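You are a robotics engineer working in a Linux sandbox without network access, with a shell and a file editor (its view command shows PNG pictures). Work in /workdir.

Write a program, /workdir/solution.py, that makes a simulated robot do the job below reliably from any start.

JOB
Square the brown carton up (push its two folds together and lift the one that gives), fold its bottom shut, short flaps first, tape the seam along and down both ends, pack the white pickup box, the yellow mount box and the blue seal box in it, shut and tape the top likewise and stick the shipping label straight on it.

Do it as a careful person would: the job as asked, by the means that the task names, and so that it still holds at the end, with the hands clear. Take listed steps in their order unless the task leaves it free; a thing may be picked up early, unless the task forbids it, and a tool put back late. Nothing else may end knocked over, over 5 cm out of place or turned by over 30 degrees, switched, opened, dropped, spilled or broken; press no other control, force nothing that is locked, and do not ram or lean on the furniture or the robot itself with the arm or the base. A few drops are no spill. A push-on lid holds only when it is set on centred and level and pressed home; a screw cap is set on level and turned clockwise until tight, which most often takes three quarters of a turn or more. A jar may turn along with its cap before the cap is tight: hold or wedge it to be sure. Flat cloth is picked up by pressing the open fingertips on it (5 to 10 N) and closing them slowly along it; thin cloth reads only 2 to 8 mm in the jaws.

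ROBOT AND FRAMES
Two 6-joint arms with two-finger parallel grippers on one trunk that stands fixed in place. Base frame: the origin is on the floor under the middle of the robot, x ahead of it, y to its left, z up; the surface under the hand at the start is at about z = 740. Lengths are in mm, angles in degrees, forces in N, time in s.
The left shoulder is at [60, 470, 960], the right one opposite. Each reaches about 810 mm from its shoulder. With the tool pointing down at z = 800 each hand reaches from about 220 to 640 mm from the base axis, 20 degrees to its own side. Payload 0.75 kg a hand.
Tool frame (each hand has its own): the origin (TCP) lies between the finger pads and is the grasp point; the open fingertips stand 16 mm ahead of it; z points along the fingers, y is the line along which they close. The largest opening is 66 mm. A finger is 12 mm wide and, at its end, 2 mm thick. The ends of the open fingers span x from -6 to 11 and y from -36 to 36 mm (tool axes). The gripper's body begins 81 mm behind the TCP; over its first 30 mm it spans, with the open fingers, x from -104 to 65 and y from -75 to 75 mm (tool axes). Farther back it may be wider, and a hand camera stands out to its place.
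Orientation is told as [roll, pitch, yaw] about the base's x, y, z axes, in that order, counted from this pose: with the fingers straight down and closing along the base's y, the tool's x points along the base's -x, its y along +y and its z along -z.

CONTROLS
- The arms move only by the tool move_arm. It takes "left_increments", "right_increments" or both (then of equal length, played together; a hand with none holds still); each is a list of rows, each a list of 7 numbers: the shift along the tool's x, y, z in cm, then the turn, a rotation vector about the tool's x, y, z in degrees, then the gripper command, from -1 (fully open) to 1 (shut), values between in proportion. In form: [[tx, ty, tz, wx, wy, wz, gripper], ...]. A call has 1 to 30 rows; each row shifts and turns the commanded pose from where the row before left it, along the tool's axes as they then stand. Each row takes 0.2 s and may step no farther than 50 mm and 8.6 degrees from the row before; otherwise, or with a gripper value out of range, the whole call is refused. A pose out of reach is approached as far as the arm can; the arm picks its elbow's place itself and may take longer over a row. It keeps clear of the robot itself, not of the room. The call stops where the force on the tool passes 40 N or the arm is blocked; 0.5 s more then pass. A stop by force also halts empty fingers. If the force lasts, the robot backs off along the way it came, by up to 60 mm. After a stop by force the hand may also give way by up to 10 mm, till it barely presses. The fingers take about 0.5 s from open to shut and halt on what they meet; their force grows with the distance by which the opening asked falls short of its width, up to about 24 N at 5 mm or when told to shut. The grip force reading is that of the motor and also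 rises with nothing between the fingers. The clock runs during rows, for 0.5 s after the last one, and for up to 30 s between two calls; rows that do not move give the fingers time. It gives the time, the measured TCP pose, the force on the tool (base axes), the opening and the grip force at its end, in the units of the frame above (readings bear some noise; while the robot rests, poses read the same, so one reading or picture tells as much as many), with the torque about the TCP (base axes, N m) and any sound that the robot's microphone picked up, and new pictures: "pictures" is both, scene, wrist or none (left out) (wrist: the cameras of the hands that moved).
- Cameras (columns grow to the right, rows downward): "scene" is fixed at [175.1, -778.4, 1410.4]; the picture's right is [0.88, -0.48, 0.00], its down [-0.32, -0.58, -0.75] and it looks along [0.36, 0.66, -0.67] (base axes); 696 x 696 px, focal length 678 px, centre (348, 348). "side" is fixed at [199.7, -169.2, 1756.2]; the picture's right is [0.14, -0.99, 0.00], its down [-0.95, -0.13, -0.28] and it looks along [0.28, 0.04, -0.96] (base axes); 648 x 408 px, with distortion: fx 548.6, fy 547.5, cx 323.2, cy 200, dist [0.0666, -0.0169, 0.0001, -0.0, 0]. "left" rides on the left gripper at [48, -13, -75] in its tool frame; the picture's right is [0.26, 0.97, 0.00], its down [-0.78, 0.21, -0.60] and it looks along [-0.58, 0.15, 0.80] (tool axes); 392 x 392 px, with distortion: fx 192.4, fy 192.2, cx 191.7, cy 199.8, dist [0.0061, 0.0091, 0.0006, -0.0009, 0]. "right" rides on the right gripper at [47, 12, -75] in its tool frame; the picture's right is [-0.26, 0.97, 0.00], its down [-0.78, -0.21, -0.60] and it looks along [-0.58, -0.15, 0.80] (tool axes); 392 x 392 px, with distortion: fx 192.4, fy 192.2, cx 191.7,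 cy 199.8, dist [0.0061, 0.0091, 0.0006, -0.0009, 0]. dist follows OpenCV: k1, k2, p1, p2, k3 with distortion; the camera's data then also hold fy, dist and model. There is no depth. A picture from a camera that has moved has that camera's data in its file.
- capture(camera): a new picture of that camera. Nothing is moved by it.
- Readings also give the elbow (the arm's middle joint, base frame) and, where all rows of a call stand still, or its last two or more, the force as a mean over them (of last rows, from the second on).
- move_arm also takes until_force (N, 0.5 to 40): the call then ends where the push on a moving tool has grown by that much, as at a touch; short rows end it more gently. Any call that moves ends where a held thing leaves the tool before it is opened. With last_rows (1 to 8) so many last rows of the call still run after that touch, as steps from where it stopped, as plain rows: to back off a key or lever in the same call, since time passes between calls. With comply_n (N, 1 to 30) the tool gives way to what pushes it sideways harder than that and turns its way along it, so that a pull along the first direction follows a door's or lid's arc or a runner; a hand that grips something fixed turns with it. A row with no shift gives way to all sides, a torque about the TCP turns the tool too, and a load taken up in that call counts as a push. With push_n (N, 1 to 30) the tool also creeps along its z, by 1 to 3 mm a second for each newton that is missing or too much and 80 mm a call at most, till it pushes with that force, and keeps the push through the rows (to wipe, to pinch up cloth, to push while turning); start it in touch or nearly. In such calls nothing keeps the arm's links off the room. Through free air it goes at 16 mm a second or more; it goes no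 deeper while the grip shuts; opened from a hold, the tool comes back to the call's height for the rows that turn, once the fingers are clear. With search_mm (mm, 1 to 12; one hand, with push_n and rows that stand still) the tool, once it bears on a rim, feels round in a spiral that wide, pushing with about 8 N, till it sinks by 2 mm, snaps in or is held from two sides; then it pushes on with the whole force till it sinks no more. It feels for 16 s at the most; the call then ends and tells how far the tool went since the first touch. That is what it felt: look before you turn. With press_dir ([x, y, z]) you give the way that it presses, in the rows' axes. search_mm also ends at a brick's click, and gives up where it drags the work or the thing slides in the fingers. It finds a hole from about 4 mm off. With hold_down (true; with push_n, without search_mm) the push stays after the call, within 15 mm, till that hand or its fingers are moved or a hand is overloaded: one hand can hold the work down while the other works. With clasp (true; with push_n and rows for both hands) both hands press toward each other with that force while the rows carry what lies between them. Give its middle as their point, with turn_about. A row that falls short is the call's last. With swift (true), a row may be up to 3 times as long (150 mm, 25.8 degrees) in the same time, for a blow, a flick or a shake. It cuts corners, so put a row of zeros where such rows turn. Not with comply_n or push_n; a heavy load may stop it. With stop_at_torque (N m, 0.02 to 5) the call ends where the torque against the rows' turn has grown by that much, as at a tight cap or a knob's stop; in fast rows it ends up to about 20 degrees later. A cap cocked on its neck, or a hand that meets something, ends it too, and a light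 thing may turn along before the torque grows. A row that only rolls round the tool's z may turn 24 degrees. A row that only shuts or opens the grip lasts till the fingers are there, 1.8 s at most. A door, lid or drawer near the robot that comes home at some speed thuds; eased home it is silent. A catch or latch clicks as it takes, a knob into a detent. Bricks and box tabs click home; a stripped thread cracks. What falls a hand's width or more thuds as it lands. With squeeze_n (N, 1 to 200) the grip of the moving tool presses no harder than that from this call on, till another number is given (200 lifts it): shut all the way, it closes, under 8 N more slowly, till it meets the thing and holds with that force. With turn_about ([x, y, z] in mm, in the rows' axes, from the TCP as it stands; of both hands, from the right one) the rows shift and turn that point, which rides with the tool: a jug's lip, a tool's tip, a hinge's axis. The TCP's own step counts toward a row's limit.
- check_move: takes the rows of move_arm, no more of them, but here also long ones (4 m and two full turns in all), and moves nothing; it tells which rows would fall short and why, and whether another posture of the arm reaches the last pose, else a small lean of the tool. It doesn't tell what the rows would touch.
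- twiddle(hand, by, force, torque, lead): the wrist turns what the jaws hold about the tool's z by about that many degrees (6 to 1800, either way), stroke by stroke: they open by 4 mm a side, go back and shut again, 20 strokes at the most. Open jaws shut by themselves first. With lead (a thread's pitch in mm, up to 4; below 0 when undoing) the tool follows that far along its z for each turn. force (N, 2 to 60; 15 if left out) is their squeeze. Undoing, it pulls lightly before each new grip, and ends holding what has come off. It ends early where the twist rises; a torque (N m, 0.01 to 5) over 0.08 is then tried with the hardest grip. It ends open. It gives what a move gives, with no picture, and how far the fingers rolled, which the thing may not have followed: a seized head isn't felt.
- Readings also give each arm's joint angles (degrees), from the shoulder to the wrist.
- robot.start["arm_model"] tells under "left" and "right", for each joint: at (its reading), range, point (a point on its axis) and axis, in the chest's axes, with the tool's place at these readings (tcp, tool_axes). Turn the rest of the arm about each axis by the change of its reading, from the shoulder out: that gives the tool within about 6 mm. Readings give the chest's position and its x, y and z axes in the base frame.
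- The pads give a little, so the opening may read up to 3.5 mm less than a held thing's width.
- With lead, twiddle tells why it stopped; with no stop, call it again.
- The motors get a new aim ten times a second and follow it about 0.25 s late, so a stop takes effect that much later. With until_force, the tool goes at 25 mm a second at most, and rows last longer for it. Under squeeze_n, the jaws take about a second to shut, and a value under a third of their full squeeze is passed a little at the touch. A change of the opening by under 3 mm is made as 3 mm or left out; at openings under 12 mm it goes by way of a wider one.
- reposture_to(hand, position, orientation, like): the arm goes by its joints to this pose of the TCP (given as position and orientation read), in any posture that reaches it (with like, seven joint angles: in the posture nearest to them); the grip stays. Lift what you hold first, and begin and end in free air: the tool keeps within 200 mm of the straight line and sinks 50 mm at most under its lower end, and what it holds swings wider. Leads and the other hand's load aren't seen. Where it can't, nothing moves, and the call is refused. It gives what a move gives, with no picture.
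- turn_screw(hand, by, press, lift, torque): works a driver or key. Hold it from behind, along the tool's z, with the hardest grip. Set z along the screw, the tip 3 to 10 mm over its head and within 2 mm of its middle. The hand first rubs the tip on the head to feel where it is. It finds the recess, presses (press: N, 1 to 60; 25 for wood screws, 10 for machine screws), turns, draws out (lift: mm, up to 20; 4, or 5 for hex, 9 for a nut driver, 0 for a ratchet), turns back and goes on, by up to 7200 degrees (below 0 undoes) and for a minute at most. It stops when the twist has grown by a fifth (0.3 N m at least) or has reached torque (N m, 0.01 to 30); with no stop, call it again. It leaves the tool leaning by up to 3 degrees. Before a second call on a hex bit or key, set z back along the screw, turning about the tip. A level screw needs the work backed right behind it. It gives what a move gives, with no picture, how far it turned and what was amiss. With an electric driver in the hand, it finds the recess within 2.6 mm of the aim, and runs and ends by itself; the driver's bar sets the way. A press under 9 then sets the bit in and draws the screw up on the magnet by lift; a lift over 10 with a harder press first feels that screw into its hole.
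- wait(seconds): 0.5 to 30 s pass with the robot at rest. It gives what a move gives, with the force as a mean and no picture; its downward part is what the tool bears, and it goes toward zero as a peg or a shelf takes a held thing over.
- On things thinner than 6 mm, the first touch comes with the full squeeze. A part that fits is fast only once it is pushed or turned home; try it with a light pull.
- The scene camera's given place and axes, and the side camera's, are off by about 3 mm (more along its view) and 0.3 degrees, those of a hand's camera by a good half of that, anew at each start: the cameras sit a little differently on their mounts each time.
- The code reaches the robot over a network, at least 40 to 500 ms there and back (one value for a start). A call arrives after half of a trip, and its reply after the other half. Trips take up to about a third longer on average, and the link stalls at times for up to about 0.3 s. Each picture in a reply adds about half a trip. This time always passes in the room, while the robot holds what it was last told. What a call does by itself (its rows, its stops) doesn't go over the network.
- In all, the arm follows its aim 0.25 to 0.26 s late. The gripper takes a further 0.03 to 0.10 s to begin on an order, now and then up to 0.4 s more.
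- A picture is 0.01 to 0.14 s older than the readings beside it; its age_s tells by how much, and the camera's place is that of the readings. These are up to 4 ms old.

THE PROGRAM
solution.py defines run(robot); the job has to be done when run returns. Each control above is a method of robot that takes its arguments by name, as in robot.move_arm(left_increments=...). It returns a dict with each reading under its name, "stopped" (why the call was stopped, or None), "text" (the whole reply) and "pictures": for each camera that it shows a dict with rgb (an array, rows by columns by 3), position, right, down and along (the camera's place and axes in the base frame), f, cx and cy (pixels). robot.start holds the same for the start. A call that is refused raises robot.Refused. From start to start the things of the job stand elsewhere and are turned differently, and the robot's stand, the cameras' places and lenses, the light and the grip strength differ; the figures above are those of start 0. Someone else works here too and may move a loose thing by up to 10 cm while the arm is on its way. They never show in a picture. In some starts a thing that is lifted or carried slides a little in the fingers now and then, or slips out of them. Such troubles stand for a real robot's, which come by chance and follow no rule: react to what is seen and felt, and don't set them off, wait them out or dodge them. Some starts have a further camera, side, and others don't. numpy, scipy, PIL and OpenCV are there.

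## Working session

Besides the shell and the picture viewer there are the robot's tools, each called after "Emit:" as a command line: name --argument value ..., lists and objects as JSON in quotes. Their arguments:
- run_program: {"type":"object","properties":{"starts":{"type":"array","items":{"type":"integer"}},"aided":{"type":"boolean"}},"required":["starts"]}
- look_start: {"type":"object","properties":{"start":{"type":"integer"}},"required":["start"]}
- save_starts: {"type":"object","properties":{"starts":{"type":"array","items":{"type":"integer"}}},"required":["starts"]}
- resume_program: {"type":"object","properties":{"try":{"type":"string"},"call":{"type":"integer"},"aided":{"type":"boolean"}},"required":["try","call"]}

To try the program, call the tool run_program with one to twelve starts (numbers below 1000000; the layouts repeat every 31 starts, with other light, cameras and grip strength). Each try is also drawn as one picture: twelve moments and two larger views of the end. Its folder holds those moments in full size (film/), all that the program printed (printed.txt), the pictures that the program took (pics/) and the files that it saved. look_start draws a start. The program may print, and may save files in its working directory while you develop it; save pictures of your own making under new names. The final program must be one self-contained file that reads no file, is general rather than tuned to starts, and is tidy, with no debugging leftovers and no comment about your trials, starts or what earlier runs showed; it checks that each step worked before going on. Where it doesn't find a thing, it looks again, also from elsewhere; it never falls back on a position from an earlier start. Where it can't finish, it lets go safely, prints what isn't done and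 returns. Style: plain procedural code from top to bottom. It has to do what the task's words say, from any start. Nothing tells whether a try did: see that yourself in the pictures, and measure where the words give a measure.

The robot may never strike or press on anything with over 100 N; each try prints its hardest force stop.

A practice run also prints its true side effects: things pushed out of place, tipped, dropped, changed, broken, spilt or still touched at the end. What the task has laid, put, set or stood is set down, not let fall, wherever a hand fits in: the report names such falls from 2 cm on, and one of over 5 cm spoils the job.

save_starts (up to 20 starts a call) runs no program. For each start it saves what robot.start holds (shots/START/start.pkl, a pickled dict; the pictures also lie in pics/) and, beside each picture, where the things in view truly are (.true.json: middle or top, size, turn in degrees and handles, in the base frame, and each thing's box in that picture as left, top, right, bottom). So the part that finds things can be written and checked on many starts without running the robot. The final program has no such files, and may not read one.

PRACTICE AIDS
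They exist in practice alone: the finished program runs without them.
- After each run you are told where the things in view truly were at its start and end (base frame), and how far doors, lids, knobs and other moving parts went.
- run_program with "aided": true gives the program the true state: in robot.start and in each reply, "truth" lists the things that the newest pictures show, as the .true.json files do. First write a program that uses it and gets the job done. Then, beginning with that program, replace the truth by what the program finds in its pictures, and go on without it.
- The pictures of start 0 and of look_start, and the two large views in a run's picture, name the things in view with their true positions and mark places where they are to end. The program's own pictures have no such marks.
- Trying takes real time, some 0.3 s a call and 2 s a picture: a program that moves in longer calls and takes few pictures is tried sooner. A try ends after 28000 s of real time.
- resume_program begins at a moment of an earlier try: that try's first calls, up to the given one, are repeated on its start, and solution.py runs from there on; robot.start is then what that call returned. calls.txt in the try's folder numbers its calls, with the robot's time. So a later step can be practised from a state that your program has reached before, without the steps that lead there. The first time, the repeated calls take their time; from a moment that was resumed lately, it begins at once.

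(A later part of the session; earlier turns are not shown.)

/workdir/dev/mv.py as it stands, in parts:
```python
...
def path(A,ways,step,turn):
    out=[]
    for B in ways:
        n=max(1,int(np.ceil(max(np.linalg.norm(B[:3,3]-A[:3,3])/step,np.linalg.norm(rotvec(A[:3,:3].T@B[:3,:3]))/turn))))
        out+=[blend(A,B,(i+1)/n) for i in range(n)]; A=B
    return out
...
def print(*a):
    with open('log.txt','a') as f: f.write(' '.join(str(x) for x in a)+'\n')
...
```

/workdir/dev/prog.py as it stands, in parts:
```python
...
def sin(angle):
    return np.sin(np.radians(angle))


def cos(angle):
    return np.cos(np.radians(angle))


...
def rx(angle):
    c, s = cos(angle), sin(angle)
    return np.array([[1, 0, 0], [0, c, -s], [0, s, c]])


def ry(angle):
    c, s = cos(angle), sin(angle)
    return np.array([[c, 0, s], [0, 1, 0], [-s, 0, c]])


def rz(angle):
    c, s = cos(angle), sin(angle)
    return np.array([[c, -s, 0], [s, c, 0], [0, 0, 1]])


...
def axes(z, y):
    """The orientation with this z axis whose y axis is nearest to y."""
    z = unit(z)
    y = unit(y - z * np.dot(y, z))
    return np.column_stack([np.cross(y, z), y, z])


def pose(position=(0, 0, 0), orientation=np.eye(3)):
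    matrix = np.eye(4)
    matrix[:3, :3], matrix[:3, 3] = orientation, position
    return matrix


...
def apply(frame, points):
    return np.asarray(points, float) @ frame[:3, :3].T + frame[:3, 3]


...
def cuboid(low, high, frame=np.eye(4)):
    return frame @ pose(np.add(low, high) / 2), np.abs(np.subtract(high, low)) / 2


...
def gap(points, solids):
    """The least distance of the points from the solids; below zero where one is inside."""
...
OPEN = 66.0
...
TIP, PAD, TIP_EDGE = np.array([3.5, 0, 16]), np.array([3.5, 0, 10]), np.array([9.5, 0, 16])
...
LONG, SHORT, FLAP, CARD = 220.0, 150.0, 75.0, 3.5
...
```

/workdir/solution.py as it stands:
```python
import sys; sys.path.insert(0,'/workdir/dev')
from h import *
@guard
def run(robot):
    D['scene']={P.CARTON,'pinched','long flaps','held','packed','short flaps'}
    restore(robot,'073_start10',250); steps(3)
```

```bash
cd /workdir; cat dev/p/4_handling.py dev/h.py dev/fr.py dev/l; ls runs/074_start10 | head -50; python3 dev/fr.py 074_start10 322 346; dev/l 074_start10 . 30
```

```text
# ---------------------------------------------------------------- picking up and putting down

GRIP_DEPTH = 13
GUN_HANDLE = 22


def gun_hold(droop=40):
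    """The gun's frame in the tool's; it is gripped at a slant, and can pivot between the pads."""
    return pose(orientation=ry(-droop) @ np.diag([1.0, -1, -1])) @ pose((48, 20, -24))


def holds_for(name):
    """The ways to hold a thing, each as its frame in the tool's frame."""
    if name == GUN:
        return [gun_hold()]
    length, width, height = BOXES[name]
    hold = pose((TIP[0] + (length - width) / 8, 0, TIP[2] - GRIP_DEPTH + height), DOWN)
    return [hold @ pose(orientation=rz(turn)) for turn in range(0, 360, 90 if length == width else 180)]


def grasp_room(name, side, frame, hold):
    tool = frame @ inverse(hold)
    return room_for([{side: tool}, {side: shifted(tool, 45 * Z)}], [name, "table"])


def over(side, tool, height):
    return eased(side, shifted(tool, height * Z))


def gripping(side, width):
    return width - 6 < arms[side].opening < width + 4


def pick(name, side, later=lambda hold: 999):
    """Takes a thing up; later(hold) tells how much room that hold leaves where the thing is to go."""
    thing, arm = things[name], arms[side]
    width = GUN_HANDLE if name == GUN else BOXES[name][1]
    jaws([side], OPEN)
    for _ in range(4):
        inspect(name, side)
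        hold = max(holds_for(name), key=lambda hold: min(grasp_room(name, side, thing.frame, hold), later(hold)))
        tool = thing.frame @ inverse(hold)
        travel(side, over(side, tool, 70))
        go({side: shifted(tool, (45 if name == GUN else 32) * Z)}, step=15)
        middle = thing.frame[:2, 3]
        frame = locate(name, [snapshot(side)], (middle - 200, middle + 200), 0.45)
        if frame is not None and norm(frame[:2, 3] - middle) < 10:
            tool = min((frame @ inverse(other) for other in holds_for(name)), key=lambda other: apart(other, tool, 1, 1))
            go({side: shifted(tool, 25 * Z)}, step=10)
            lower(side, tool)
            if tool_now(side)[2, 3] < tool[2, 3] + 7:
                jaws([side], 0, 200 if name == GUN else 10)
                if gripping(side, width):
                    arm.held, arm.hold, arm.origin = name, hold, tool @ hold
                    arm.load, thing.frame = apply(hold, wire(thing.solids, 15)), None
                    move({side: over(side, tool, 60)}, step=10)
                    return
                jaws([side], OPEN)
        move({side: over(side, tool, 70)}, step=20)
    raise Trouble(f"the {name} could not be gripped")


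def lower(side, tool):
    """Takes the hand straight to a pose near by, with the allowance for sag that its aim has now."""
    move({side: shifted(tool, tool_aimed(side)[:3, 3] - tool_now(side)[:3, 3])}, step=7)


def let_go(side, opening=OPEN):
    arm = arms[side]
    things[arm.held].frame = on_table(*place_of(tool_now(side) @ arm.hold))
    arm.held = arm.load = None
    jaws([side], opening)


def put(side, frame):
    """Sets the held thing down on the table."""
    arm = arms[side]
    tool = frame @ inverse(arm.hold)
    travel(side, over(side, tool, 100 if arm.held == GUN else 70))
    go({side: shifted(tool, (60 if arm.held == GUN else 20) * Z)}, step=15)
    move({side: tool}, step=8)
    if tool_now(side)[2, 3] > tool[2, 3] + 3:
        lower(side, shifted(tool, -2 * Z))
    let_go(side)
    move({side: shifted(tool, 35 * Z)}, {side: over(side, tool, 80)}, step=15)


def free_place(name, side, zones):
    """The nearest place for a thing that is on the table, out of the zones, and where the hand can get at it."""
    thing, solids = things[name], obstacles([name, "table"]) + zones
    x, y, yaw = place_of(thing.frame)
    outline_of_thing, choice = wire(thing.solids, 25), []
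    turns = range(-45, 46, 15) if name == GUN else (0, 45, 90, 135)
    for spot in product(range(200, 660, 20), range(-640, 641, 20), yaw + np.array(turns)):
        if 180 < norm(spot[:2] - SHOULDER[side][:2]) < 530 and inside_table(spot) > 45:
            choice.append((norm(np.subtract(spot, (x, y, yaw))), spot))
    for room, (_, spot) in product((28, 12), sorted(choice)):
        frame = on_table(*spot)
        if (gap(apply(frame, outline_of_thing), solids) > room
                and min(map(inside_table, footprint(frame, thing.solids))) > 10
                and max(grasp_room(name, side, frame, hold) for hold in holds_for(name)) > room / 2):
            return frame
    raise Trouble(f"there is no free place for the {name}")


def clear(zones):
    """Moves the boxes and the gun that are in the zones out of them."""
    for name in (GUN, *BOXES):
        thing = things[name]
        if name not in world.packed and gap(apply(thing.frame, wire(thing.solids, 10)), zones) < 0:
            side = LEFT if name == GUN else side_of(thing.frame[:2, 3] + (0, 100))
            rest(OTHER[side])
            frame = free_place(name, side, zones)
            pick(name, side, lambda hold: grasp_room(name, side, frame, hold))
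            put(side, frame)
# dev harness: taps the robot, logs, keeps views and truth, checkpoints
import os; os.environ['OMP_NUM_THREADS']=os.environ['OPENBLAS_NUM_THREADS']='1'
import sys,os,pickle,time,traceback,copy,glob,numpy as np,cv2
cv2.setNumThreads(1)
sys.path.insert(0,'/workdir/dev')
import prog as P, lay
from scipy.spatial.transform import Rotation as Rot
np.set_printoptions(suppress=True,precision=0,linewidth=250)
D=dict(calls=0,truth={},first={},views=[],log=[],clock=0.,tag='',last={},scene=set())
def fmt(x):
    if isinstance(x,(float,np.floating)): return '%.2f'%x if abs(x)<1.5 else '%.0f'%x
    if isinstance(x,(np.ndarray,tuple,list)): return '['+' '.join('%.0f'%v if not isinstance(v,str) else v for v in np.ravel(x))+']'
    return str(x)
def log(*a):
    with open('log.txt','a') as f: f.write('%d %.0f '%(D['calls'],D['clock'])+' '.join(map(fmt,a))+'\n')
P.say=lambda t:log('SAY',t)
class Tap:
    def __init__(s,r): s.r=r; s.start=r.start; s.Refused=r.Refused; s.see(r.start)
    def see(s,r):
        D['clock']=r.get('clock',D['clock'])
        if r.get('truth') and (r.get('pictures') or not D['last']):
            D['last']={t['name']:t for t in r['truth']}; D['truth'].update(D['last'])
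            if D['tag'] in('','find_things'):
                for k,t in D['last'].items(): D['first'].setdefault(k,t)
    def __getattr__(s,n):
        def f(**k):
            r=getattr(s.r,n)(**k); D['calls']+=1; s.see(r)
            D['log'].append((D['calls'],n,D['tag'],{a:b for a,b in r.items() if a not in('pictures','text','truth')},{s:a.sent.copy() for s,a in P.arms.items()}))
            if r.get('stopped'): log('STOP',r['stopped'][:100])
            if r.get('heard') and 'rip' not in str(r['heard']): log('heard',str(r['heard'])[:60])
            return r
        return f
def true_carton(t=None):
    t=t or D['last']; X,Y,Z=np.eye(3); th=next((t['brown carton %s wall'%n]['now'] for n in('left','right') if 'brown carton %s wall'%n in t),87)
    e=np.array([P.cos(th),0,P.sin(th)]); n=np.array([-e[2],0,e[0]]); A=[];B=[]
    for k,m in {'front':-75*e-1.75*Z,'back':75*e+1.75*Z,'left':-110*X+1.75*n,'right':110*X-1.75*n}.items():
        w=t.get('brown carton' if k=='front' else f'brown carton {k} wall')
        if w: A.append(m); B.append(w['centre'])
        for end,s in(('bottom',-1),('top',1)):
            w=t.get(f'brown carton {k} {end} flap')
            if w and 'pivot' in w: A.append(m+s*Y*P.HINGE[k]); B.append(w['pivot'])
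    if len(A)<3: return None,th
    A=np.array(A);B=np.array(B,float); R=Rot.align_vectors(B-B.mean(0),A-A.mean(0))[0].as_matrix(); return P.pose(B.mean(0)-R@A.mean(0),R),th
def carton_text():
    K,th=true_carton(); t=D['last']
    return 'true '+(fmt(P.place_of(K))+' z%.0f'%K[2,3] if K is not None else '')+' sk%.0f '%th+' '.join(n[13]+n.split()[3][0].upper()+'%.0f'%v['now'] for n,v in sorted(t.items(),key=lambda x:x[0].split()[::-1]) if 'flap' in n and 'now' in v and abs(v['now'])>1.5)
def scene(tag=''):
    p=P.world.robot.capture(camera='scene')['pictures']['scene']; cv2.imwrite('s%04d_%s.jpg'%(D['calls'],tag.replace(' ','_')),p['rgb'][...,::-1]); log('scene',tag,carton_text())
def note(*a):
    x=()
    if a[0]==P.CARTON: x=(carton_text(),)
    elif a[0] in lay.NAMES:
        F=lay.frame(D['truth'],a[0])
        if F is not None:
            e=a[1]-P.place_of(F); e[2]=P.wrap(e[2],360 if a[0]==P.GUN else 90 if 'blue' in a[0] else 180); x=('err',e)
    log(*a,*x)
    if a[0] in D['scene']: scene(a[0])
P.note=note
_snap=P.snapshot
def snapshot(side,*a,**k):
    v=_snap(side,*a,**k); w=P.SimpleNamespace(**{k:x for k,x in vars(v).items() if k not in('colour','red','green','blue','hidden')})
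    w.truth=D['last']; w.tag=D['tag']; w.call=D['calls']; w.hold=getattr(P.arms[side],'hold',None); w.carton=copy.deepcopy(P.things.get(P.CARTON)); D['views'].append(w); return v
P.snapshot=snapshot
def state(): return dict(arms=P.arms,things=P.things,mounting=P.mounting,world={k:v for k,v in vars(P.world).items() if k!='robot'},calls=D['calls'],truth=D['truth'],first=D['first'])
def wrapf(name):
    f=getattr(P,name)
    def g(*a,**k):
        old,D['tag']=D['tag'],name; log('>>',name,*[x for x in a if isinstance(x,str)]); pickle.dump(state(),open('ck%d.pkl'%D['calls'],'wb'))
        try: return f(*a,**k)
        finally: D['tag']=old
    setattr(P,name,g); P.STEPS[:]=[(s[0],g if s[1] is f else s[1],*s[2:]) for s in P.STEPS]
for n in 'find_things make_room pick put drag push_folds_together overbend stand_up swing fold_short_flaps shut_long_flaps run_tape tip_over spread_long_flaps pack stick_label put_gun_back recover search'.split():
    if hasattr(P,n): wrapf(n)
def restore(robot,run,call):
    d=pickle.load(open(glob.glob(f'/workdir/runs/{run}*')[0]+f'/ck{call}.pkl','rb'))
    P.arms.update(d['arms']); P.things.update(d['things']); P.mounting.update(d['mounting']); vars(P.world).update(d['world']); P.world.robot=robot
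    D.update(calls=call,truth=d['truth'],first=d['first'],tag='resumed')
def steps(a,b=None):
    for s in P.STEPS[a:b]: s[1]()
def guard(f):
    def run(robot):
        t=time.time(); r=Tap(robot)
        try: f(r)
        except Exception as e:
            tb=traceback.extract_tb(sys.exc_info()[2]); log('ERROR',str([(x.name,x.lineno) for x in tb[1:] if x.name!='g']),repr(e))
            try: scene('error')
            except Exception: pass
        log('end, real %.0f s, cpu %.0f'%(time.time()-t,time.process_time())); pickle.dump(dict(state(),views=D['views'],log=D['log']),open('data.pkl','wb'))
    return run
# fr.py RUN from to : readings per call (tip position, tip minus aim, force)
import sys; sys.path.insert(0,'/workdir/dev')
import pickle,glob,numpy as np, prog as P
f=lambda v:'['+' '.join('%.0f'%x for x in v)+']'
d=pickle.load(open(glob.glob(f'/workdir/runs/{sys.argv[1]}*')[0]+'/data.pkl','rb')); L=d['log']; P.arms.update(d['arms']); P.mounting.update(d['mounting'])
sides=[s for s in P.SIDES if len(sys.argv)<5 or s[0]==sys.argv[4]]
for i,(c,n,tag,r,_) in enumerate(L):
    if not int(sys.argv[2])<=c<=int(sys.argv[3]) or 'left_position' not in r: continue
    s='%d %s '%(c,n[:4]); 
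    for side in sides:
        a=P.arms[side]; sent=L[min(i+1,len(L)-1)][4][side]; a.read=sent; P.take_readings(r); p=P.apply(P.tool_now(side),P.TIP)
        s+='%s %s e%s F%s o%.1f '%(side[0],f(p-(0,0,740)),f(p-P.apply(P.tool_pose(side,sent+a.offset),P.TIP)),f(r[side+'_force']),r[side+'_opening'])
    print(s,(r['stopped'] or '')[:40])
#!/bin/bash
# l RUN[_startN] [grep pattern] [tail]
for d in /workdir/runs/$1*; do echo "== $(basename $d)"; grep -E "${2:-.}" $d/log.txt | cut -c1-${W:-170} | tail -${3:-60}; done
calls.txt
ck250.pkl
ck280.pkl
ck322.pkl
data.pkl
film
film.png
log.txt
pics
printed.txt
s0263_pinched.jpg
s0280_brown_carton.jpg
s0289_short_flaps.jpg
s0301_brown_carton.jpg
s0322_brown_carton.jpg
s0346_error.jpg
solution.py
323 move l [354 450 412] e[-1 0 -1] F[-5 0 -7] o36.0 r [354 -449 416] e[-0 -1 -0] F[-3 1 -4] o65.9  
324 move l [305 -51 280] e[-1 0 1] F[-2 4 -1] o36.0 r [354 -449 416] e[-0 -1 -0] F[-2 1 -2] o65.9  
325 repo l [305 -52 281] e[-0 -1 2] F[-7 17 -6] o36.0 r [354 -449 416] e[0 -1 -0] F[-3 -0 -3] o65.9  
326 move l [306 -52 264] e[-2 1 4] F[1 -2 4] o36.0 r [354 -449 416] e[0 -1 -0] F[-3 -0 -2] o65.9  
327 move l [308 -53 257] e[-2 1 2] F[-6 17 -6] o36.0 r [354 -449 416] e[0 -1 -0] F[-3 0 -2] o65.9  
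328 move l [309 -53 248] e[-1 1 -9] F[2 -6 -3] o36.0 r [354 -449 416] e[0 -1 -0] F[-3 0 -2] o65.9  
329 move l [311 -56 231] e[-0 0 6] F[3 -8 3] o36.0 r [354 -449 416] e[0 -1 0] F[-2 0 -2] o65.9  
330 move l [311 -56 229] e[-1 -0 3] F[-6 13 -1] o2.7 r [354 -449 416] e[0 -1 0] F[-2 0 -2] o65.9  
331 move l [298 30 226] e[-1 -2 5] F[4 -10 10] o2.8 r [354 -449 416] e[0 -1 0] F[-2 -1 -1] o65.9  
332 move l [298 30 226] e[-1 -2 5] F[4 -9 9] o2.8 r [354 -449 416] e[0 -1 0] F[-2 0 -1] o65.9  
333 move l [298 30 226] e[-1 -2 5] F[3 -9 7] o2.8 r [483 -28 278] e[-1 -0 1] F[-16 -11 -4] o65.9  
334 repo l [298 30 226] e[-1 -2 5] F[4 -7 8] o2.8 r [483 -28 278] e[-1 -0 1] F[-11 -8 -3] o65.9  
335 move l [298 30 226] e[-1 -2 5] F[4 -6 7] o2.8 r [478 -22 237] e[0 -0 -2] F[18 11 2] o65.9  
336 move l [298 30 226] e[-1 -2 5] F[3 -6 7] o2.8 r [478 -21 235] e[1 0 -6] F[20 14 2] o65.9  
337 move l [298 30 226] e[-1 -2 5] F[3 -5 7] o2.8 r [477 -21 239] e[-0 0 -5] F[12 8 -2] o65.9  
338 move l [296 32 226] e[-3 1 5] F[-1 1 8] o3.4 r [485 -18 193] e[47 -23 47] F[13 -3 26] o64.7  
339 move l [292 30 226] e[-7 -2 5] F[-1 -3 6] o34.0 r [472 -13 171] e[34 -18 24] F[12 1 16] o65.0  
340 move l [296 37 272] e[-2 0 -2] F[-0 -2 -4] o33.6 r [444 1 149] e[7 -4 2] F[2 0 3] o65.8  
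341 move l [294 38 276] e[-4 1 1] F[-2 -1 0] o6.9 r [458 -12 146] e[20 -17 -0] F[5 -3 2] o65.7  
342 move l [278 51 311] e[-20 15 37] F[-2 -4 16] o18.9 r [454 -6 148] e[16 -11 1] F[5 0 2] o65.9  
343 move l [279 49 310] e[-12 -16 33] F[-3 -8 24] o18.9 r [453 -6 148] e[15 -11 1] F[4 -1 2] o65.9  
344 repo l [279 49 310] e[-12 -16 33] F[-3 -6 23] o18.9 r [453 -6 148] e[15 -11 1] F[4 0 2] o65.9  
345 move l [271 28 310] e[0 0 0] F[-2 -0 1] o13.6 r [457 -10 146] e[19 -15 -0] F[-3 -2 -0] o65.9  stopped in row 3 (left hand): the force 
== 074_start10
250 411 >> stand_up
262 434 pinched 3 3
263 434 scene pinched true [410 -45 -88] z818 sk79 
279 463 brown carton [406 4 -89 86] 0.85 328 true [407 -2 -90] z866 sk86 
280 463 scene brown carton true [407 -2 -90] z866 sk87 
280 463 >> fold_short_flaps
288 484 short flaps [52 -0 -9] [-51 0 -8]
289 484 scene short flaps true [409 -1 -89] z866 sk87 lB101 rB101
300 503 brown carton [408 4 -88 87 56 56] 0.84 393 true [408 -1 -89] z866 sk87 lB51 rB51
301 503 scene brown carton true [408 -1 -89] z866 sk87 lB51 rB51
321 545 brown carton [384 -14 -85 87 25] 0.80 359 true [386 -19 -86] z866 sk88 bB23 lB78 rB88
322 545 scene brown carton true [386 -20 -86] z866 sk88 rB88
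322 545 >> shut_long_flaps
345 588 STOP stopped in row 3 (left hand): the force on the tool passed its limit at 40 N (the readings are from 
345 588 ERROR [('run', 6), ('steps', 79), ('shut_and_tape', 1648), ('shut_long_flaps', 1559), ('go', 382), ('move', 340)] Trouble('stopped in row 3 (left hand): the force
346 588 scene error true [295 16 -87] z907 sk89 bB22 lB80 rB86 bT9 fT3
346 588 end, real 220 s, cpu 3
```

View /workdir/runs/074_start10/film.png

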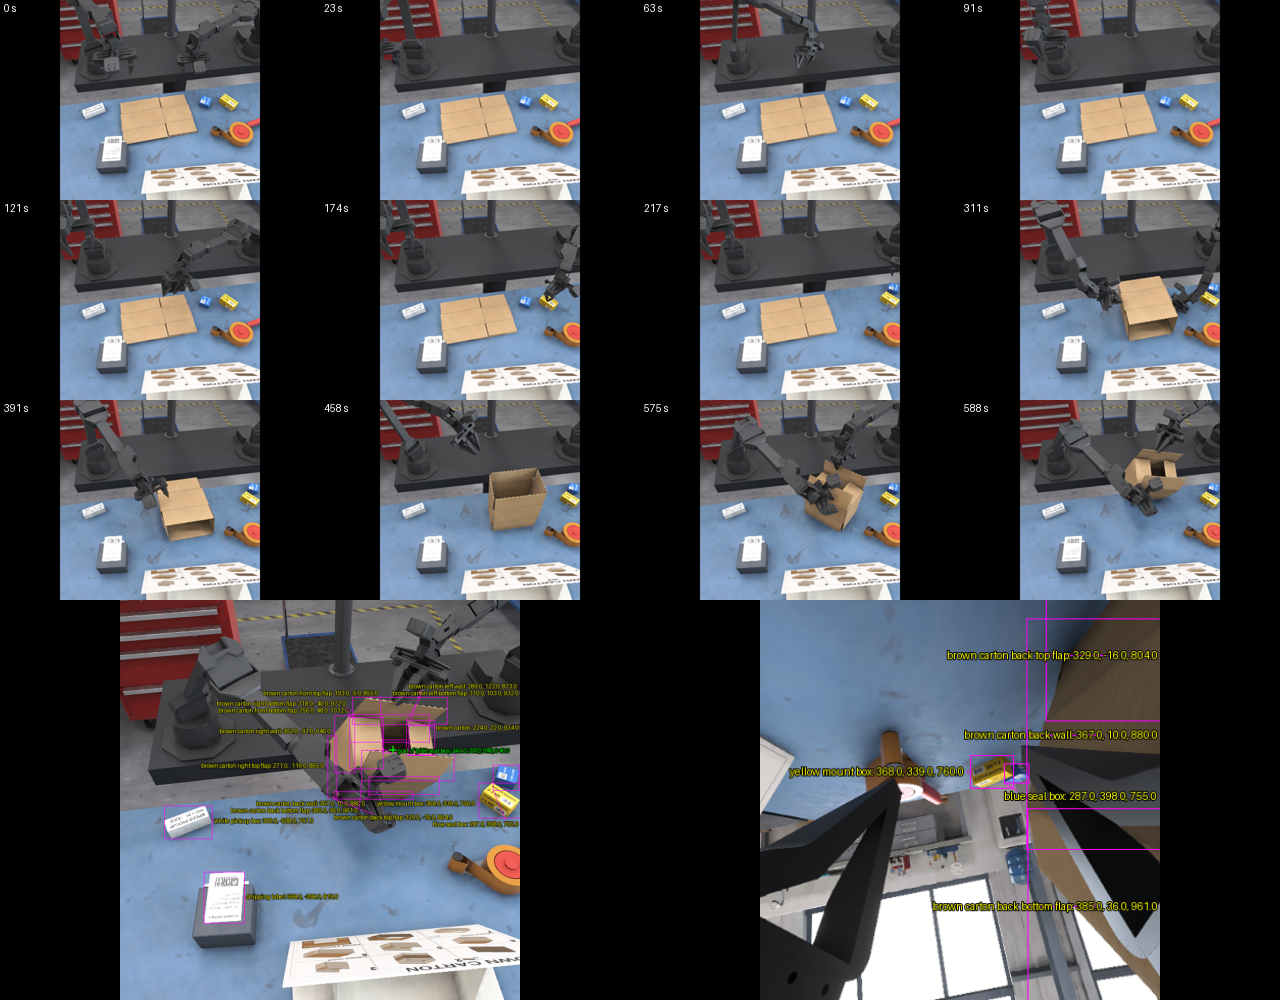

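View /workdir/runs/074_start10/s0346_error.jpg

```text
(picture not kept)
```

```bash
cd /workdir; ls runs/074_start10/film runs/074_start10/pics | tail -30; sed -n 325,346p runs/074_start10/calls.txt | cut -c1-200; cat runs/048_start10/solution.py | head -70
```

```text
10_575s.png
11_588s.png

runs/074_start10/pics:
289_scene.json
289_scene.png
303_scene.json
303_scene.png
312_left.json
312_left.png
318_right.json
318_right.png
321_scene.json
321_scene.png
330_scene.json
330_scene.png
334_left.json
334_left.png
339_right.json
339_right.png
342_scene.json
342_scene.png
356_right.json
356_right.png
361_left.json
361_left.png
364_scene.json
364_scene.png
389_scene.json
389_scene.png
325 551.7 s reposture_to
326 552.5 s move_arm
327 553.2 s move_arm
328 554.0 s move_arm
329 555.3 s move_arm
330 558.0 s move_arm
331 562.6 s move_arm
332 563.8 s move_arm
333 567.9 s move_arm
334 568.6 s reposture_to
335 569.6 s move_arm
336 570.4 s move_arm
337 571.1 s move_arm
338 575.1 s move_arm
339 576.5 s move_arm
340 577.4 s move_arm
341 578.8 s move_arm
342 585.5 s move_arm
343 586.2 s move_arm
344 587.0 s reposture_to
345 588.4 s move_arm
346 588.4 s capture
import sys; sys.path.insert(0,'/workdir/dev')
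from kt import *
S['resume']='046'
@guard
def run(robot):
    K=carton_truth() if not DRY else pose([365,4.9,866.3],rz(-90)@rx(-90)); G=seam(K)
    move(**{s:shifted(S['cmd',s],[0,-SG[s]*60,60]) for s in SIDES}); jmove(right=tool('right',(330,-330,1050)))
    P=lambda G,z=0:G@place((-35,76.7,55+z),(-.1,-.1,-1),(0,-1,0),at=PAD)
    jmove(left=P(G,55),gl=0); goto(left=P(G,35)); move(left=P(G),step=12); move(gl=1,hold=3,squeeze_n=15)
    H=pose([385,-5,G[2,3]],rz(45))
    move(left=[P(blend(G,H,t),6) for t in np.linspace(0,1,10)]+[P(H,-4)],turn=4,step=12); K=look('turned'); G=seam(K) if not DRY else H
    def R(a,off=0,N=0):
        r=long_point(-1,25,a,55,off); return loaded('right',fork(G,r[0]+27,r[1]-19,r[2]),G[:3,:3]@[0,N*np.cos(np.radians(a)),-N*np.sin(np.radians(a))])
    jmove(right=shifted(R(25,25),[0,0,40]),gr=-1); goto(right=R(25,15)); look('near')
    move(right=[R(a,0,(a-25)/5) for a in range(25,56,10)],step=10,turn=3); look('half')
    move(right=[R(a,0,6) for a in (65,75,85)]+[R(90,0,13)],step=10,turn=3); look('down')
    move(gl=0,hold=2,squeeze_n=200); move(left=P(G,50))
    def L(a,off=0,N=0): return loaded('left',G@tip('left',long_point(1,-25,a,50,off),52,-90,0),G[:3,:3]@[0,-N*np.cos(np.radians(a)),-N*np.sin(np.radians(a))])
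    move(left=shifted(L(0,25),[0,0,50]),gl=1); goto(left=L(0,12)); look('near')
    move(left=[L(a,0,1+a/15) for a in range(0,46,15)],step=10,turn=3); look('half')
    move(left=[L(a,0,5) for a in (60,75)]+[L(90,0,12)],step=10,turn=3); K=look('down'); G=seam(K) if not DRY else H
    move(right=[fork(G,55,-39,8),fork(G,55,0,8)],step=8); look('over')
    move(right=loaded('right',fork(G,55,0,3.5),[0,0,-14]),step=8)
    move(left=G@tip('left',(-25,90,60),52,-90,0)); look('held')
    Gn=pose(np.array([549.,230,769])+BIAS,rz(-78)); T=Gn@pose([-52,-20,-7.],np.diag([1.,-1,-1]))
    move(left=shifted(S['cmd','left'],[0,80,40]),gl=-1); jmove(left=shifted(T,[0,0,200])); goto(left=shifted(T,[0,0,50])); goto(left=T,step=12)
    move(gl=1,hold=3); move(left=shifted(T,[0,0,60]),step=10)
    S['gun']=pose([0,0,0],ry(-38)@np.diag([1.,-1,-1]))@pose([52,20,0]); S['solids']=[solid(G[:3,3]-[0,0,88],(228,158,184),G[:3,:3]),PLATFORM]
    move(left=shifted(T,[-60,60,330]),step=20); look('gun')
```

```bash
cd /workdir; ls runs/074_start10/film; python3 -c "
from PIL import Image
import glob
a=Image.open(glob.glob('runs/074_start10/film/*575s.png')[0]); b=Image.open('runs/074_start10/s0322_brown_carton.jpg')
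w=Image.new('RGB',(1392,696)); w.paste(b,(0,0)); w.paste(a.resize((696,696)),(696,0)); w.save('/tmp/a.png')"
```

```text
00_0s.png
01_23s.png
02_63s.png
03_91s.png
04_121s.png
05_174s.png
06_217s.png
07_311s.png
08_391s.png
09_458s.png
10_575s.png
11_588s.png
```

View /tmp/a.png

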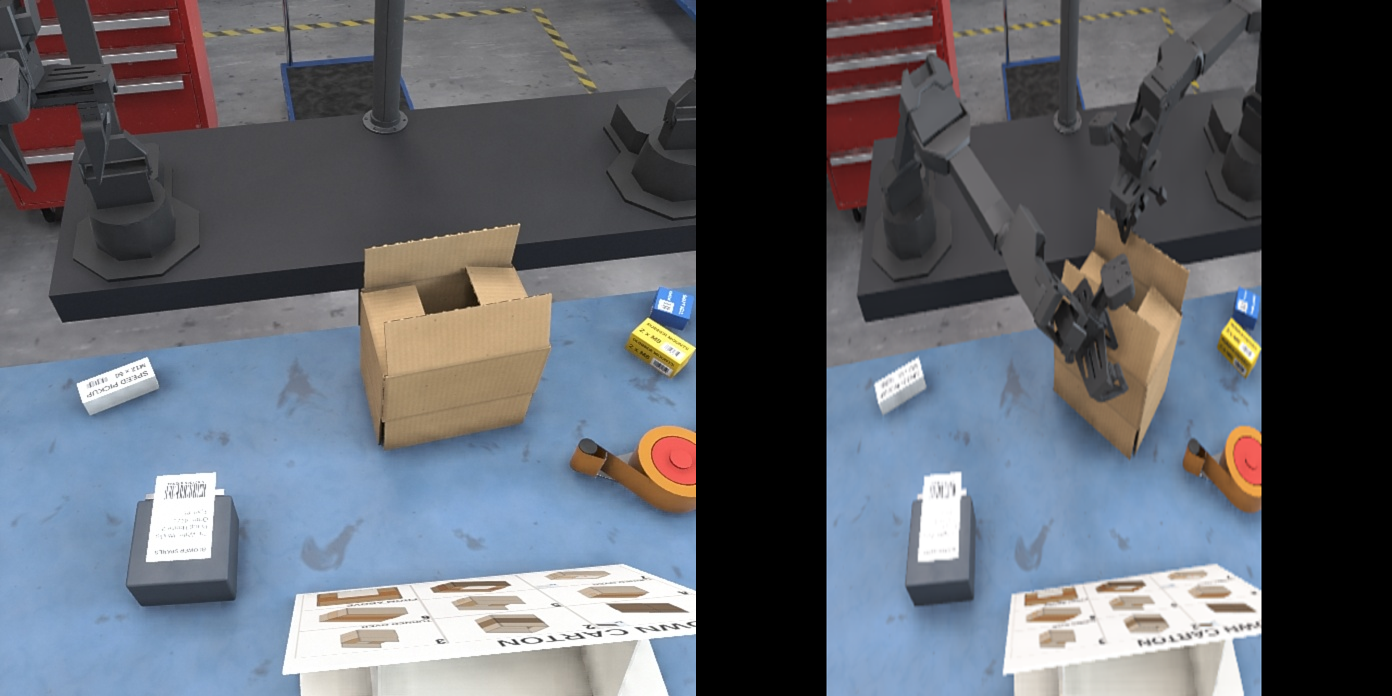

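```bash
cd /workdir; python3 -c "
from PIL import Image
import glob
a=Image.open(glob.glob('runs/074_start10/film/*575s.png')[0]); print(a.size)
w,h=a.size
a.crop((int(w*.35),int(h*.18),int(w*.8),int(h*.72))).resize((900,675),Image.LANCZOS).save('/tmp/a.png')"; sed -n 1,60p runs/050_start10/solution.py; cat runs/048_start10/printed.txt | head -20 | cut -c1-250
```

```text
(640, 400)
import sys; sys.path.insert(0,'/workdir/dev')
from kt import *
S['resume']='048'
@guard
def run(robot):
    H=pose([386,-8.5,916.8],rz(45)); K=carton_truth() if not DRY else None; G=seam(K) if not DRY else H
    def R(Ny,Nz):
        r=long_point(-1,25,90,55); return loaded('right',fork(G,r[0]+27,r[1]-19,r[2]),G[:3,:3]@[0,Ny,-Nz])
    def L(a,off=0,N=0,r=64): return loaded('left',G@tip('left',long_point(1,-15,a,r,off),52,-90,0),G[:3,:3]@[0,-N*np.cos(np.radians(a)),-N*np.sin(np.radians(a))])
    move(right=R(0,17)); goto(left=L(0,8))
    for a in (15,30,45,60):
        move(left=L(a,0,6),right=R(6*np.cos(np.radians(a)),17),step=7,turn=3); look('a%d'%a)
    move(left=[L(75,0,6,58),L(90,0,12,52)],right=R(0,13),step=8,turn=3); K=look('down'); G=seam(K) if not DRY else H
    move(right=[fork(G,55,-39,8),fork(G,55,0,8)],step=8); look('over')
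    move(right=loaded('right',fork(G,55,0,3.5),[0,0,-14]),step=8)
    move(left=G@tip('left',(-25,90,60),52,-90,0)); look('held')
    Gn=pose(np.array([549.,230,769])+BIAS,rz(-78)); T=Gn@pose([-52,-20,-7.],np.diag([1.,-1,-1]))
    move(left=shifted(S['cmd','left'],[0,80,40]),gl=-1); jmove(left=shifted(T,[0,0,200])); goto(left=shifted(T,[0,0,50])); goto(left=T,step=12)
    move(gl=1,hold=3); move(left=shifted(T,[0,0,60]),step=10)
    move(left=shifted(T,[-60,60,330]),step=20); look('gun')
    if not DRY: gun_in_tool()
```

View /tmp/a.png

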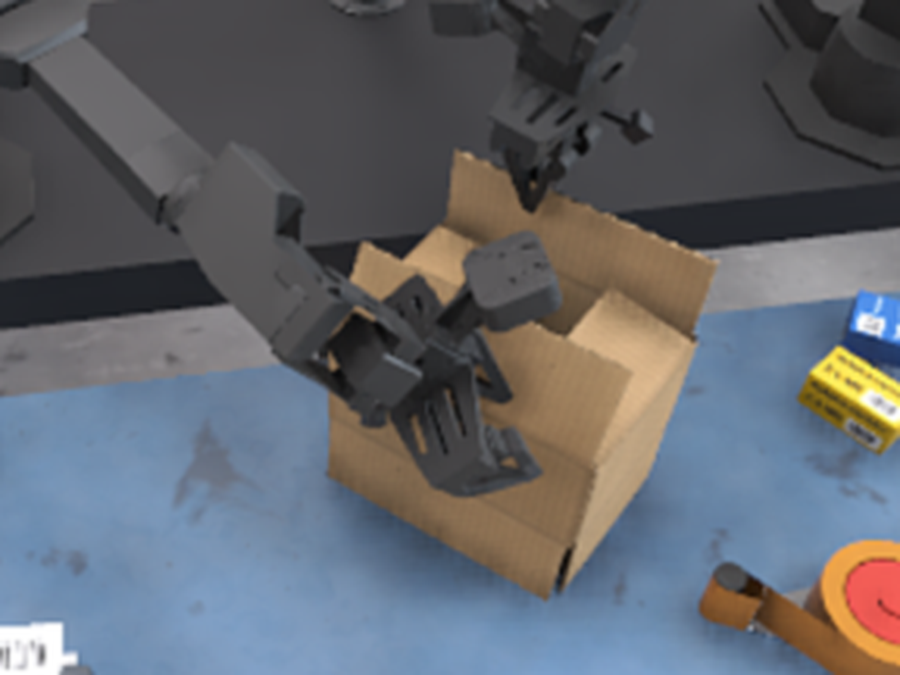

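```bash
cd /workdir
cat > /tmp/g.py <<'E'
import sys; sys.path.insert(0,'/workdir/dev')
from prog import *
def tool(angle,inner,roll,tilt=45,reach=50,way=1,opening=OPEN):
    flap = pose((way * LONG / 2, inner, -CARD), ry(-way * angle))
    o = axes((-way * sin(tilt), 0, -cos(tilt)), way * Y) @ rz(-way * roll)
    point = apply(flap, (way * 4.5, 0, reach)) - o @ (0, -way * (opening / 2 + 1), TIP[2])
    return pose(point,o)
def dense():
    pts=[]
    for s in np.linspace(0,1,34):
        z=16-66*s
        for x in np.linspace(-2.5-30.5*s,9.5+16.5*s,9):
            for y in (0,2+25*s): pts.append((x,y,z))
    return np.array(pts)
F=dense()
def rng(T,way=1,opening=OPEN):
    f=F+Y*opening/2
    outer,inner=(f,f*(1,-1,1)) if way==1 else (f*(1,-1,1),f)
    res=[]
    for p in (apply(T,outer),apply(T,inner)):
        hit=[a for a in range(-10,100) if gap(p,[cuboid((-107,0,0),(107,CARD,FLAP),pose((0,SHORT/2,0),rx(a)))])<0.7]
        res.append((min(hit),max(hit)) if hit else None)
    t=apply(T,(3.5,way*(opening/2),16)); 
    return res,np.round(t),round(np.hypot(75-t[1],t[2]))
for tilt in (45,30):
  print('tilt',tilt)
  for st in [(110,26,0),(105,26,15),(105,26,30),(110,22,45),(110,20,60),(110,18,70),(110,15,78),(105,5,70),(105,0,60),(105,-5,50),(105,-10,40),(100,-15,30),(100,-20,20),(95,-25,10),(92,-28,0)]:
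    print(st,rng(tool(*st,tilt=tilt)), rng(tool(*st,tilt=tilt,way=-1),-1)[0])
E
python3 /tmp/g.py
```

```text
tilt 45
(110, 26, 0) ([None, (45, 99)], array([ 59.,  93., -14.]), 23) [None, (45, 99)]
(105, 26, 15) ([(-10, -5), (47, 99)], array([46., 90.,  3.]), 15) [(-10, -5), (47, 99)]
(105, 26, 30) ([(-10, 6), (51, 99)], array([35., 82., 14.]), 16) [(-10, 6), (51, 99)]
(110, 22, 45) ([(-10, 39), (59, 99)], array([26., 67., 19.]), 21) [(-10, 39), (59, 99)]
(110, 20, 60) ([(-10, 52), (61, 99)], array([19., 50., 26.]), 36) [(-10, 52), (61, 99)]
(110, 18, 70) ([(0, 59), (60, 99)], array([16., 38., 29.]), 47) [(0, 59), (60, 99)]
(110, 15, 78) ([(11, 64), (54, 99)], array([15., 26., 30.]), 58) [(11, 64), (54, 99)]
(105, 5, 70) ([(13, 61), (63, 99)], array([15., 25., 33.]), 60) [(13, 61), (63, 99)]
(105, 0, 60) ([(3, 61), (66, 99)], array([18., 30., 30.]), 54) [(3, 61), (66, 99)]
(105, -5, 50) ([(-5, 62), (73, 99)], array([23., 35., 26.]), 47) [(-5, 62), (73, 99)]
(105, -10, 40) ([(-8, 68), (80, 94)], array([28., 39., 20.]), 41) [(-8, 68), (80, 94)]
(100, -15, 30) ([(-9, 71), None], array([34., 41., 18.]), 38) [(-9, 71), None]
(100, -20, 20) ([(-7, 85), None], array([41., 42., 11.]), 35) [(-7, 85), None]
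(95, -25, 10) ([(6, 91), None], array([49., 40.,  7.]), 35) [(6, 91), None]
(92, -28, 0) ([(8, 99), None], array([57., 39.,  2.]), 36) [(8, 99), None]
tilt 30
(110, 26, 0) ([None, (42, 99)], array([ 58.,  93., -15.]), 23) [None, (42, 99)]
(105, 26, 15) ([(-10, -5), (45, 99)], array([43., 90., -2.]), 15) [(-10, -5), (45, 99)]
(105, 26, 30) ([(-10, 6), (46, 99)], array([29., 82.,  6.]), 10) [(-10, 6), (46, 99)]
(110, 22, 45) ([(-10, 65), (48, 99)], array([18., 67.,  9.]), 12) [(-10, 65), (48, 99)]
(110, 20, 60) ([(-10, 70), (40, 99)], array([10., 50., 14.]), 28) [(-10, 70), (40, 99)]
(110, 18, 70) ([(-3, 73), (35, 99)], array([ 6., 38., 16.]), 41) [(-3, 73), (35, 99)]
(110, 15, 78) ([(10, 76), (36, 99)], array([ 4., 26., 17.]), 52) [(10, 76), (36, 99)]
(105, 5, 70) ([(10, 73), (44, 99)], array([ 5., 25., 20.]), 54) [(10, 73), (44, 99)]
(105, 0, 60) ([(1, 73), (51, 99)], array([ 9., 30., 18.]), 48) [(1, 73), (51, 99)]
(105, -5, 50) ([(-5, 76), (58, 99)], array([14., 35., 15.]), 42) [(-5, 76), (58, 99)]
(105, -10, 40) ([(-8, 82), (68, 90)], array([21., 39., 11.]), 38) [(-8, 82), (68, 90)]
(100, -15, 30) ([(-8, 83), None], array([28., 41., 11.]), 35) [(-8, 83), None]
(100, -20, 20) ([(-6, 93), None], array([37., 42.,  5.]), 34) [(-6, 93), None]
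(95, -25, 10) ([(2, 95), None], array([47., 40.,  4.]), 35) [(2, 95), None]
(92, -28, 0) ([(7, 99), None], array([57., 39.,  1.]), 36) [(7, 99), None]
```

```bash
cd /workdir; python3 dev/fr.py 074_start10 260 270; python3 dev/fr.py 074_start10 301 313; dev/l 073_start10 "plan|stand_up|pinched" 4
```

```text
260 move l [301 70 67] e[-0 2 1] F[-1 8 3] o36.0 r [310 -152 68] e[-2 -0 0] F[-2 -6 5] o36.0  
261 move l [301 69 67] e[0 2 -0] F[-1 8 3] o36.0 r [312 -152 68] e[-0 2 1] F[-0 3 1] o36.0  
262 move l [302 67 69] e[1 -0 1] F[0 3 3] o2.9 r [313 -154 68] e[0 -0 0] F[1 4 1] o2.8  
264 move l [265 115 251] e[-1 1 -1] F[-7 9 -4] o2.9 r [266 -111 250] e[0 -2 -1] F[-8 -10 -4] o2.9  
265 move l [265 115 237] e[-1 1 1] F[0 -0 3] o2.9 r [267 -110 239] e[1 -1 2] F[1 2 4] o2.8  
266 move l [265 115 236] e[-1 1 -0] F[2 -2 3] o3.1 r [267 -109 238] e[1 -0 1] F[0 0 3] o3.2  
267 move l [371 115 229] e[0 -0 4] F[-11 10 -1] o3.2 r [371 -110 229] e[0 -1 4] F[-12 -12 -0] o3.2  
268 move l [371 115 228] e[0 0 3] F[2 -2 4] o33.2 r [371 -110 225] e[0 -1 0] F[-15 -13 -5] o33.2  
269 move l [361 114 270] e[-1 -0 -2] F[12 -14 4] o33.2 r [362 -107 266] e[-1 2 -5] F[13 15 5] o33.2  
270 move l [274 157 330] e[1 1 3] F[5 -7 4] o33.2 r [362 -108 267] e[-0 1 -5] F[12 13 3] o33.2  
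302 move l [462 88 273] e[-1 2 2] F[-8 6 -1] o65.9 r [354 -449 416] e[0 -1 -1] F[-3 0 -3] o65.9  
303 repo l [463 87 273] e[-0 1 2] F[-7 5 0] o65.9 r [354 -449 416] e[0 -1 -1] F[-2 0 -2] o65.9  
304 move l [463 86 273] e[0 1 2] F[-6 4 0] o65.9 r [467 -73 273] e[-2 -1 2] F[-12 -8 -2] o65.9  
305 repo l [463 86 273] e[0 1 2] F[-6 4 -1] o65.9 r [467 -73 273] e[-1 -1 2] F[-11 -7 -2] o65.9  
306 move l [463 88 221] e[-0 -1 3] F[1 0 3] o65.9 r [470 -75 222] e[1 1 4] F[3 1 4] o65.9  
307 move l [463 90 218] e[-0 -0 2] F[-2 1 3] o65.9 r [469 -76 219] e[1 1 4] F[2 1 4] o65.9  
308 move l [466 63 169] e[-0 -2 7] F[1 -0 6] o65.9 r [471 -50 172] e[1 2 10] F[2 2 7] o65.9  
309 move l [460 52 179] e[0 -0 1] F[2 -2 -2] o65.8 r [464 -40 179] e[1 -0 1] F[0 0 -3] o65.9  
310 move l [429 45 182] e[7 -1 15] F[9 -6 7] o65.5 r [433 -35 183] e[8 1 17] F[12 8 8] o65.5  
311 move l [430 95 243] e[-0 1 -3] F[10 -7 -1] o65.9 r [437 -82 242] e[1 1 -3] F[13 8 -0] o65.9  
312 move l [430 96 243] e[-0 1 -2] F[10 -5 -1] o65.9 r [303 -152 326] e[-0 -0 1] F[6 6 4] o65.9  
313 repo l [430 96 243] e[-1 1 -2] F[9 -6 -1] o65.9 r [303 -153 326] e[0 -1 1] F[6 5 1] o65.9  
== 073_start10
82 131 plan 227 [378 3] [392 -178 -86] [405 -105 -90] 0
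250 410 >> stand_up
262 434 pinched 3 3
263 434 scene pinched true [409 -44 -89] z817 sk78 
```

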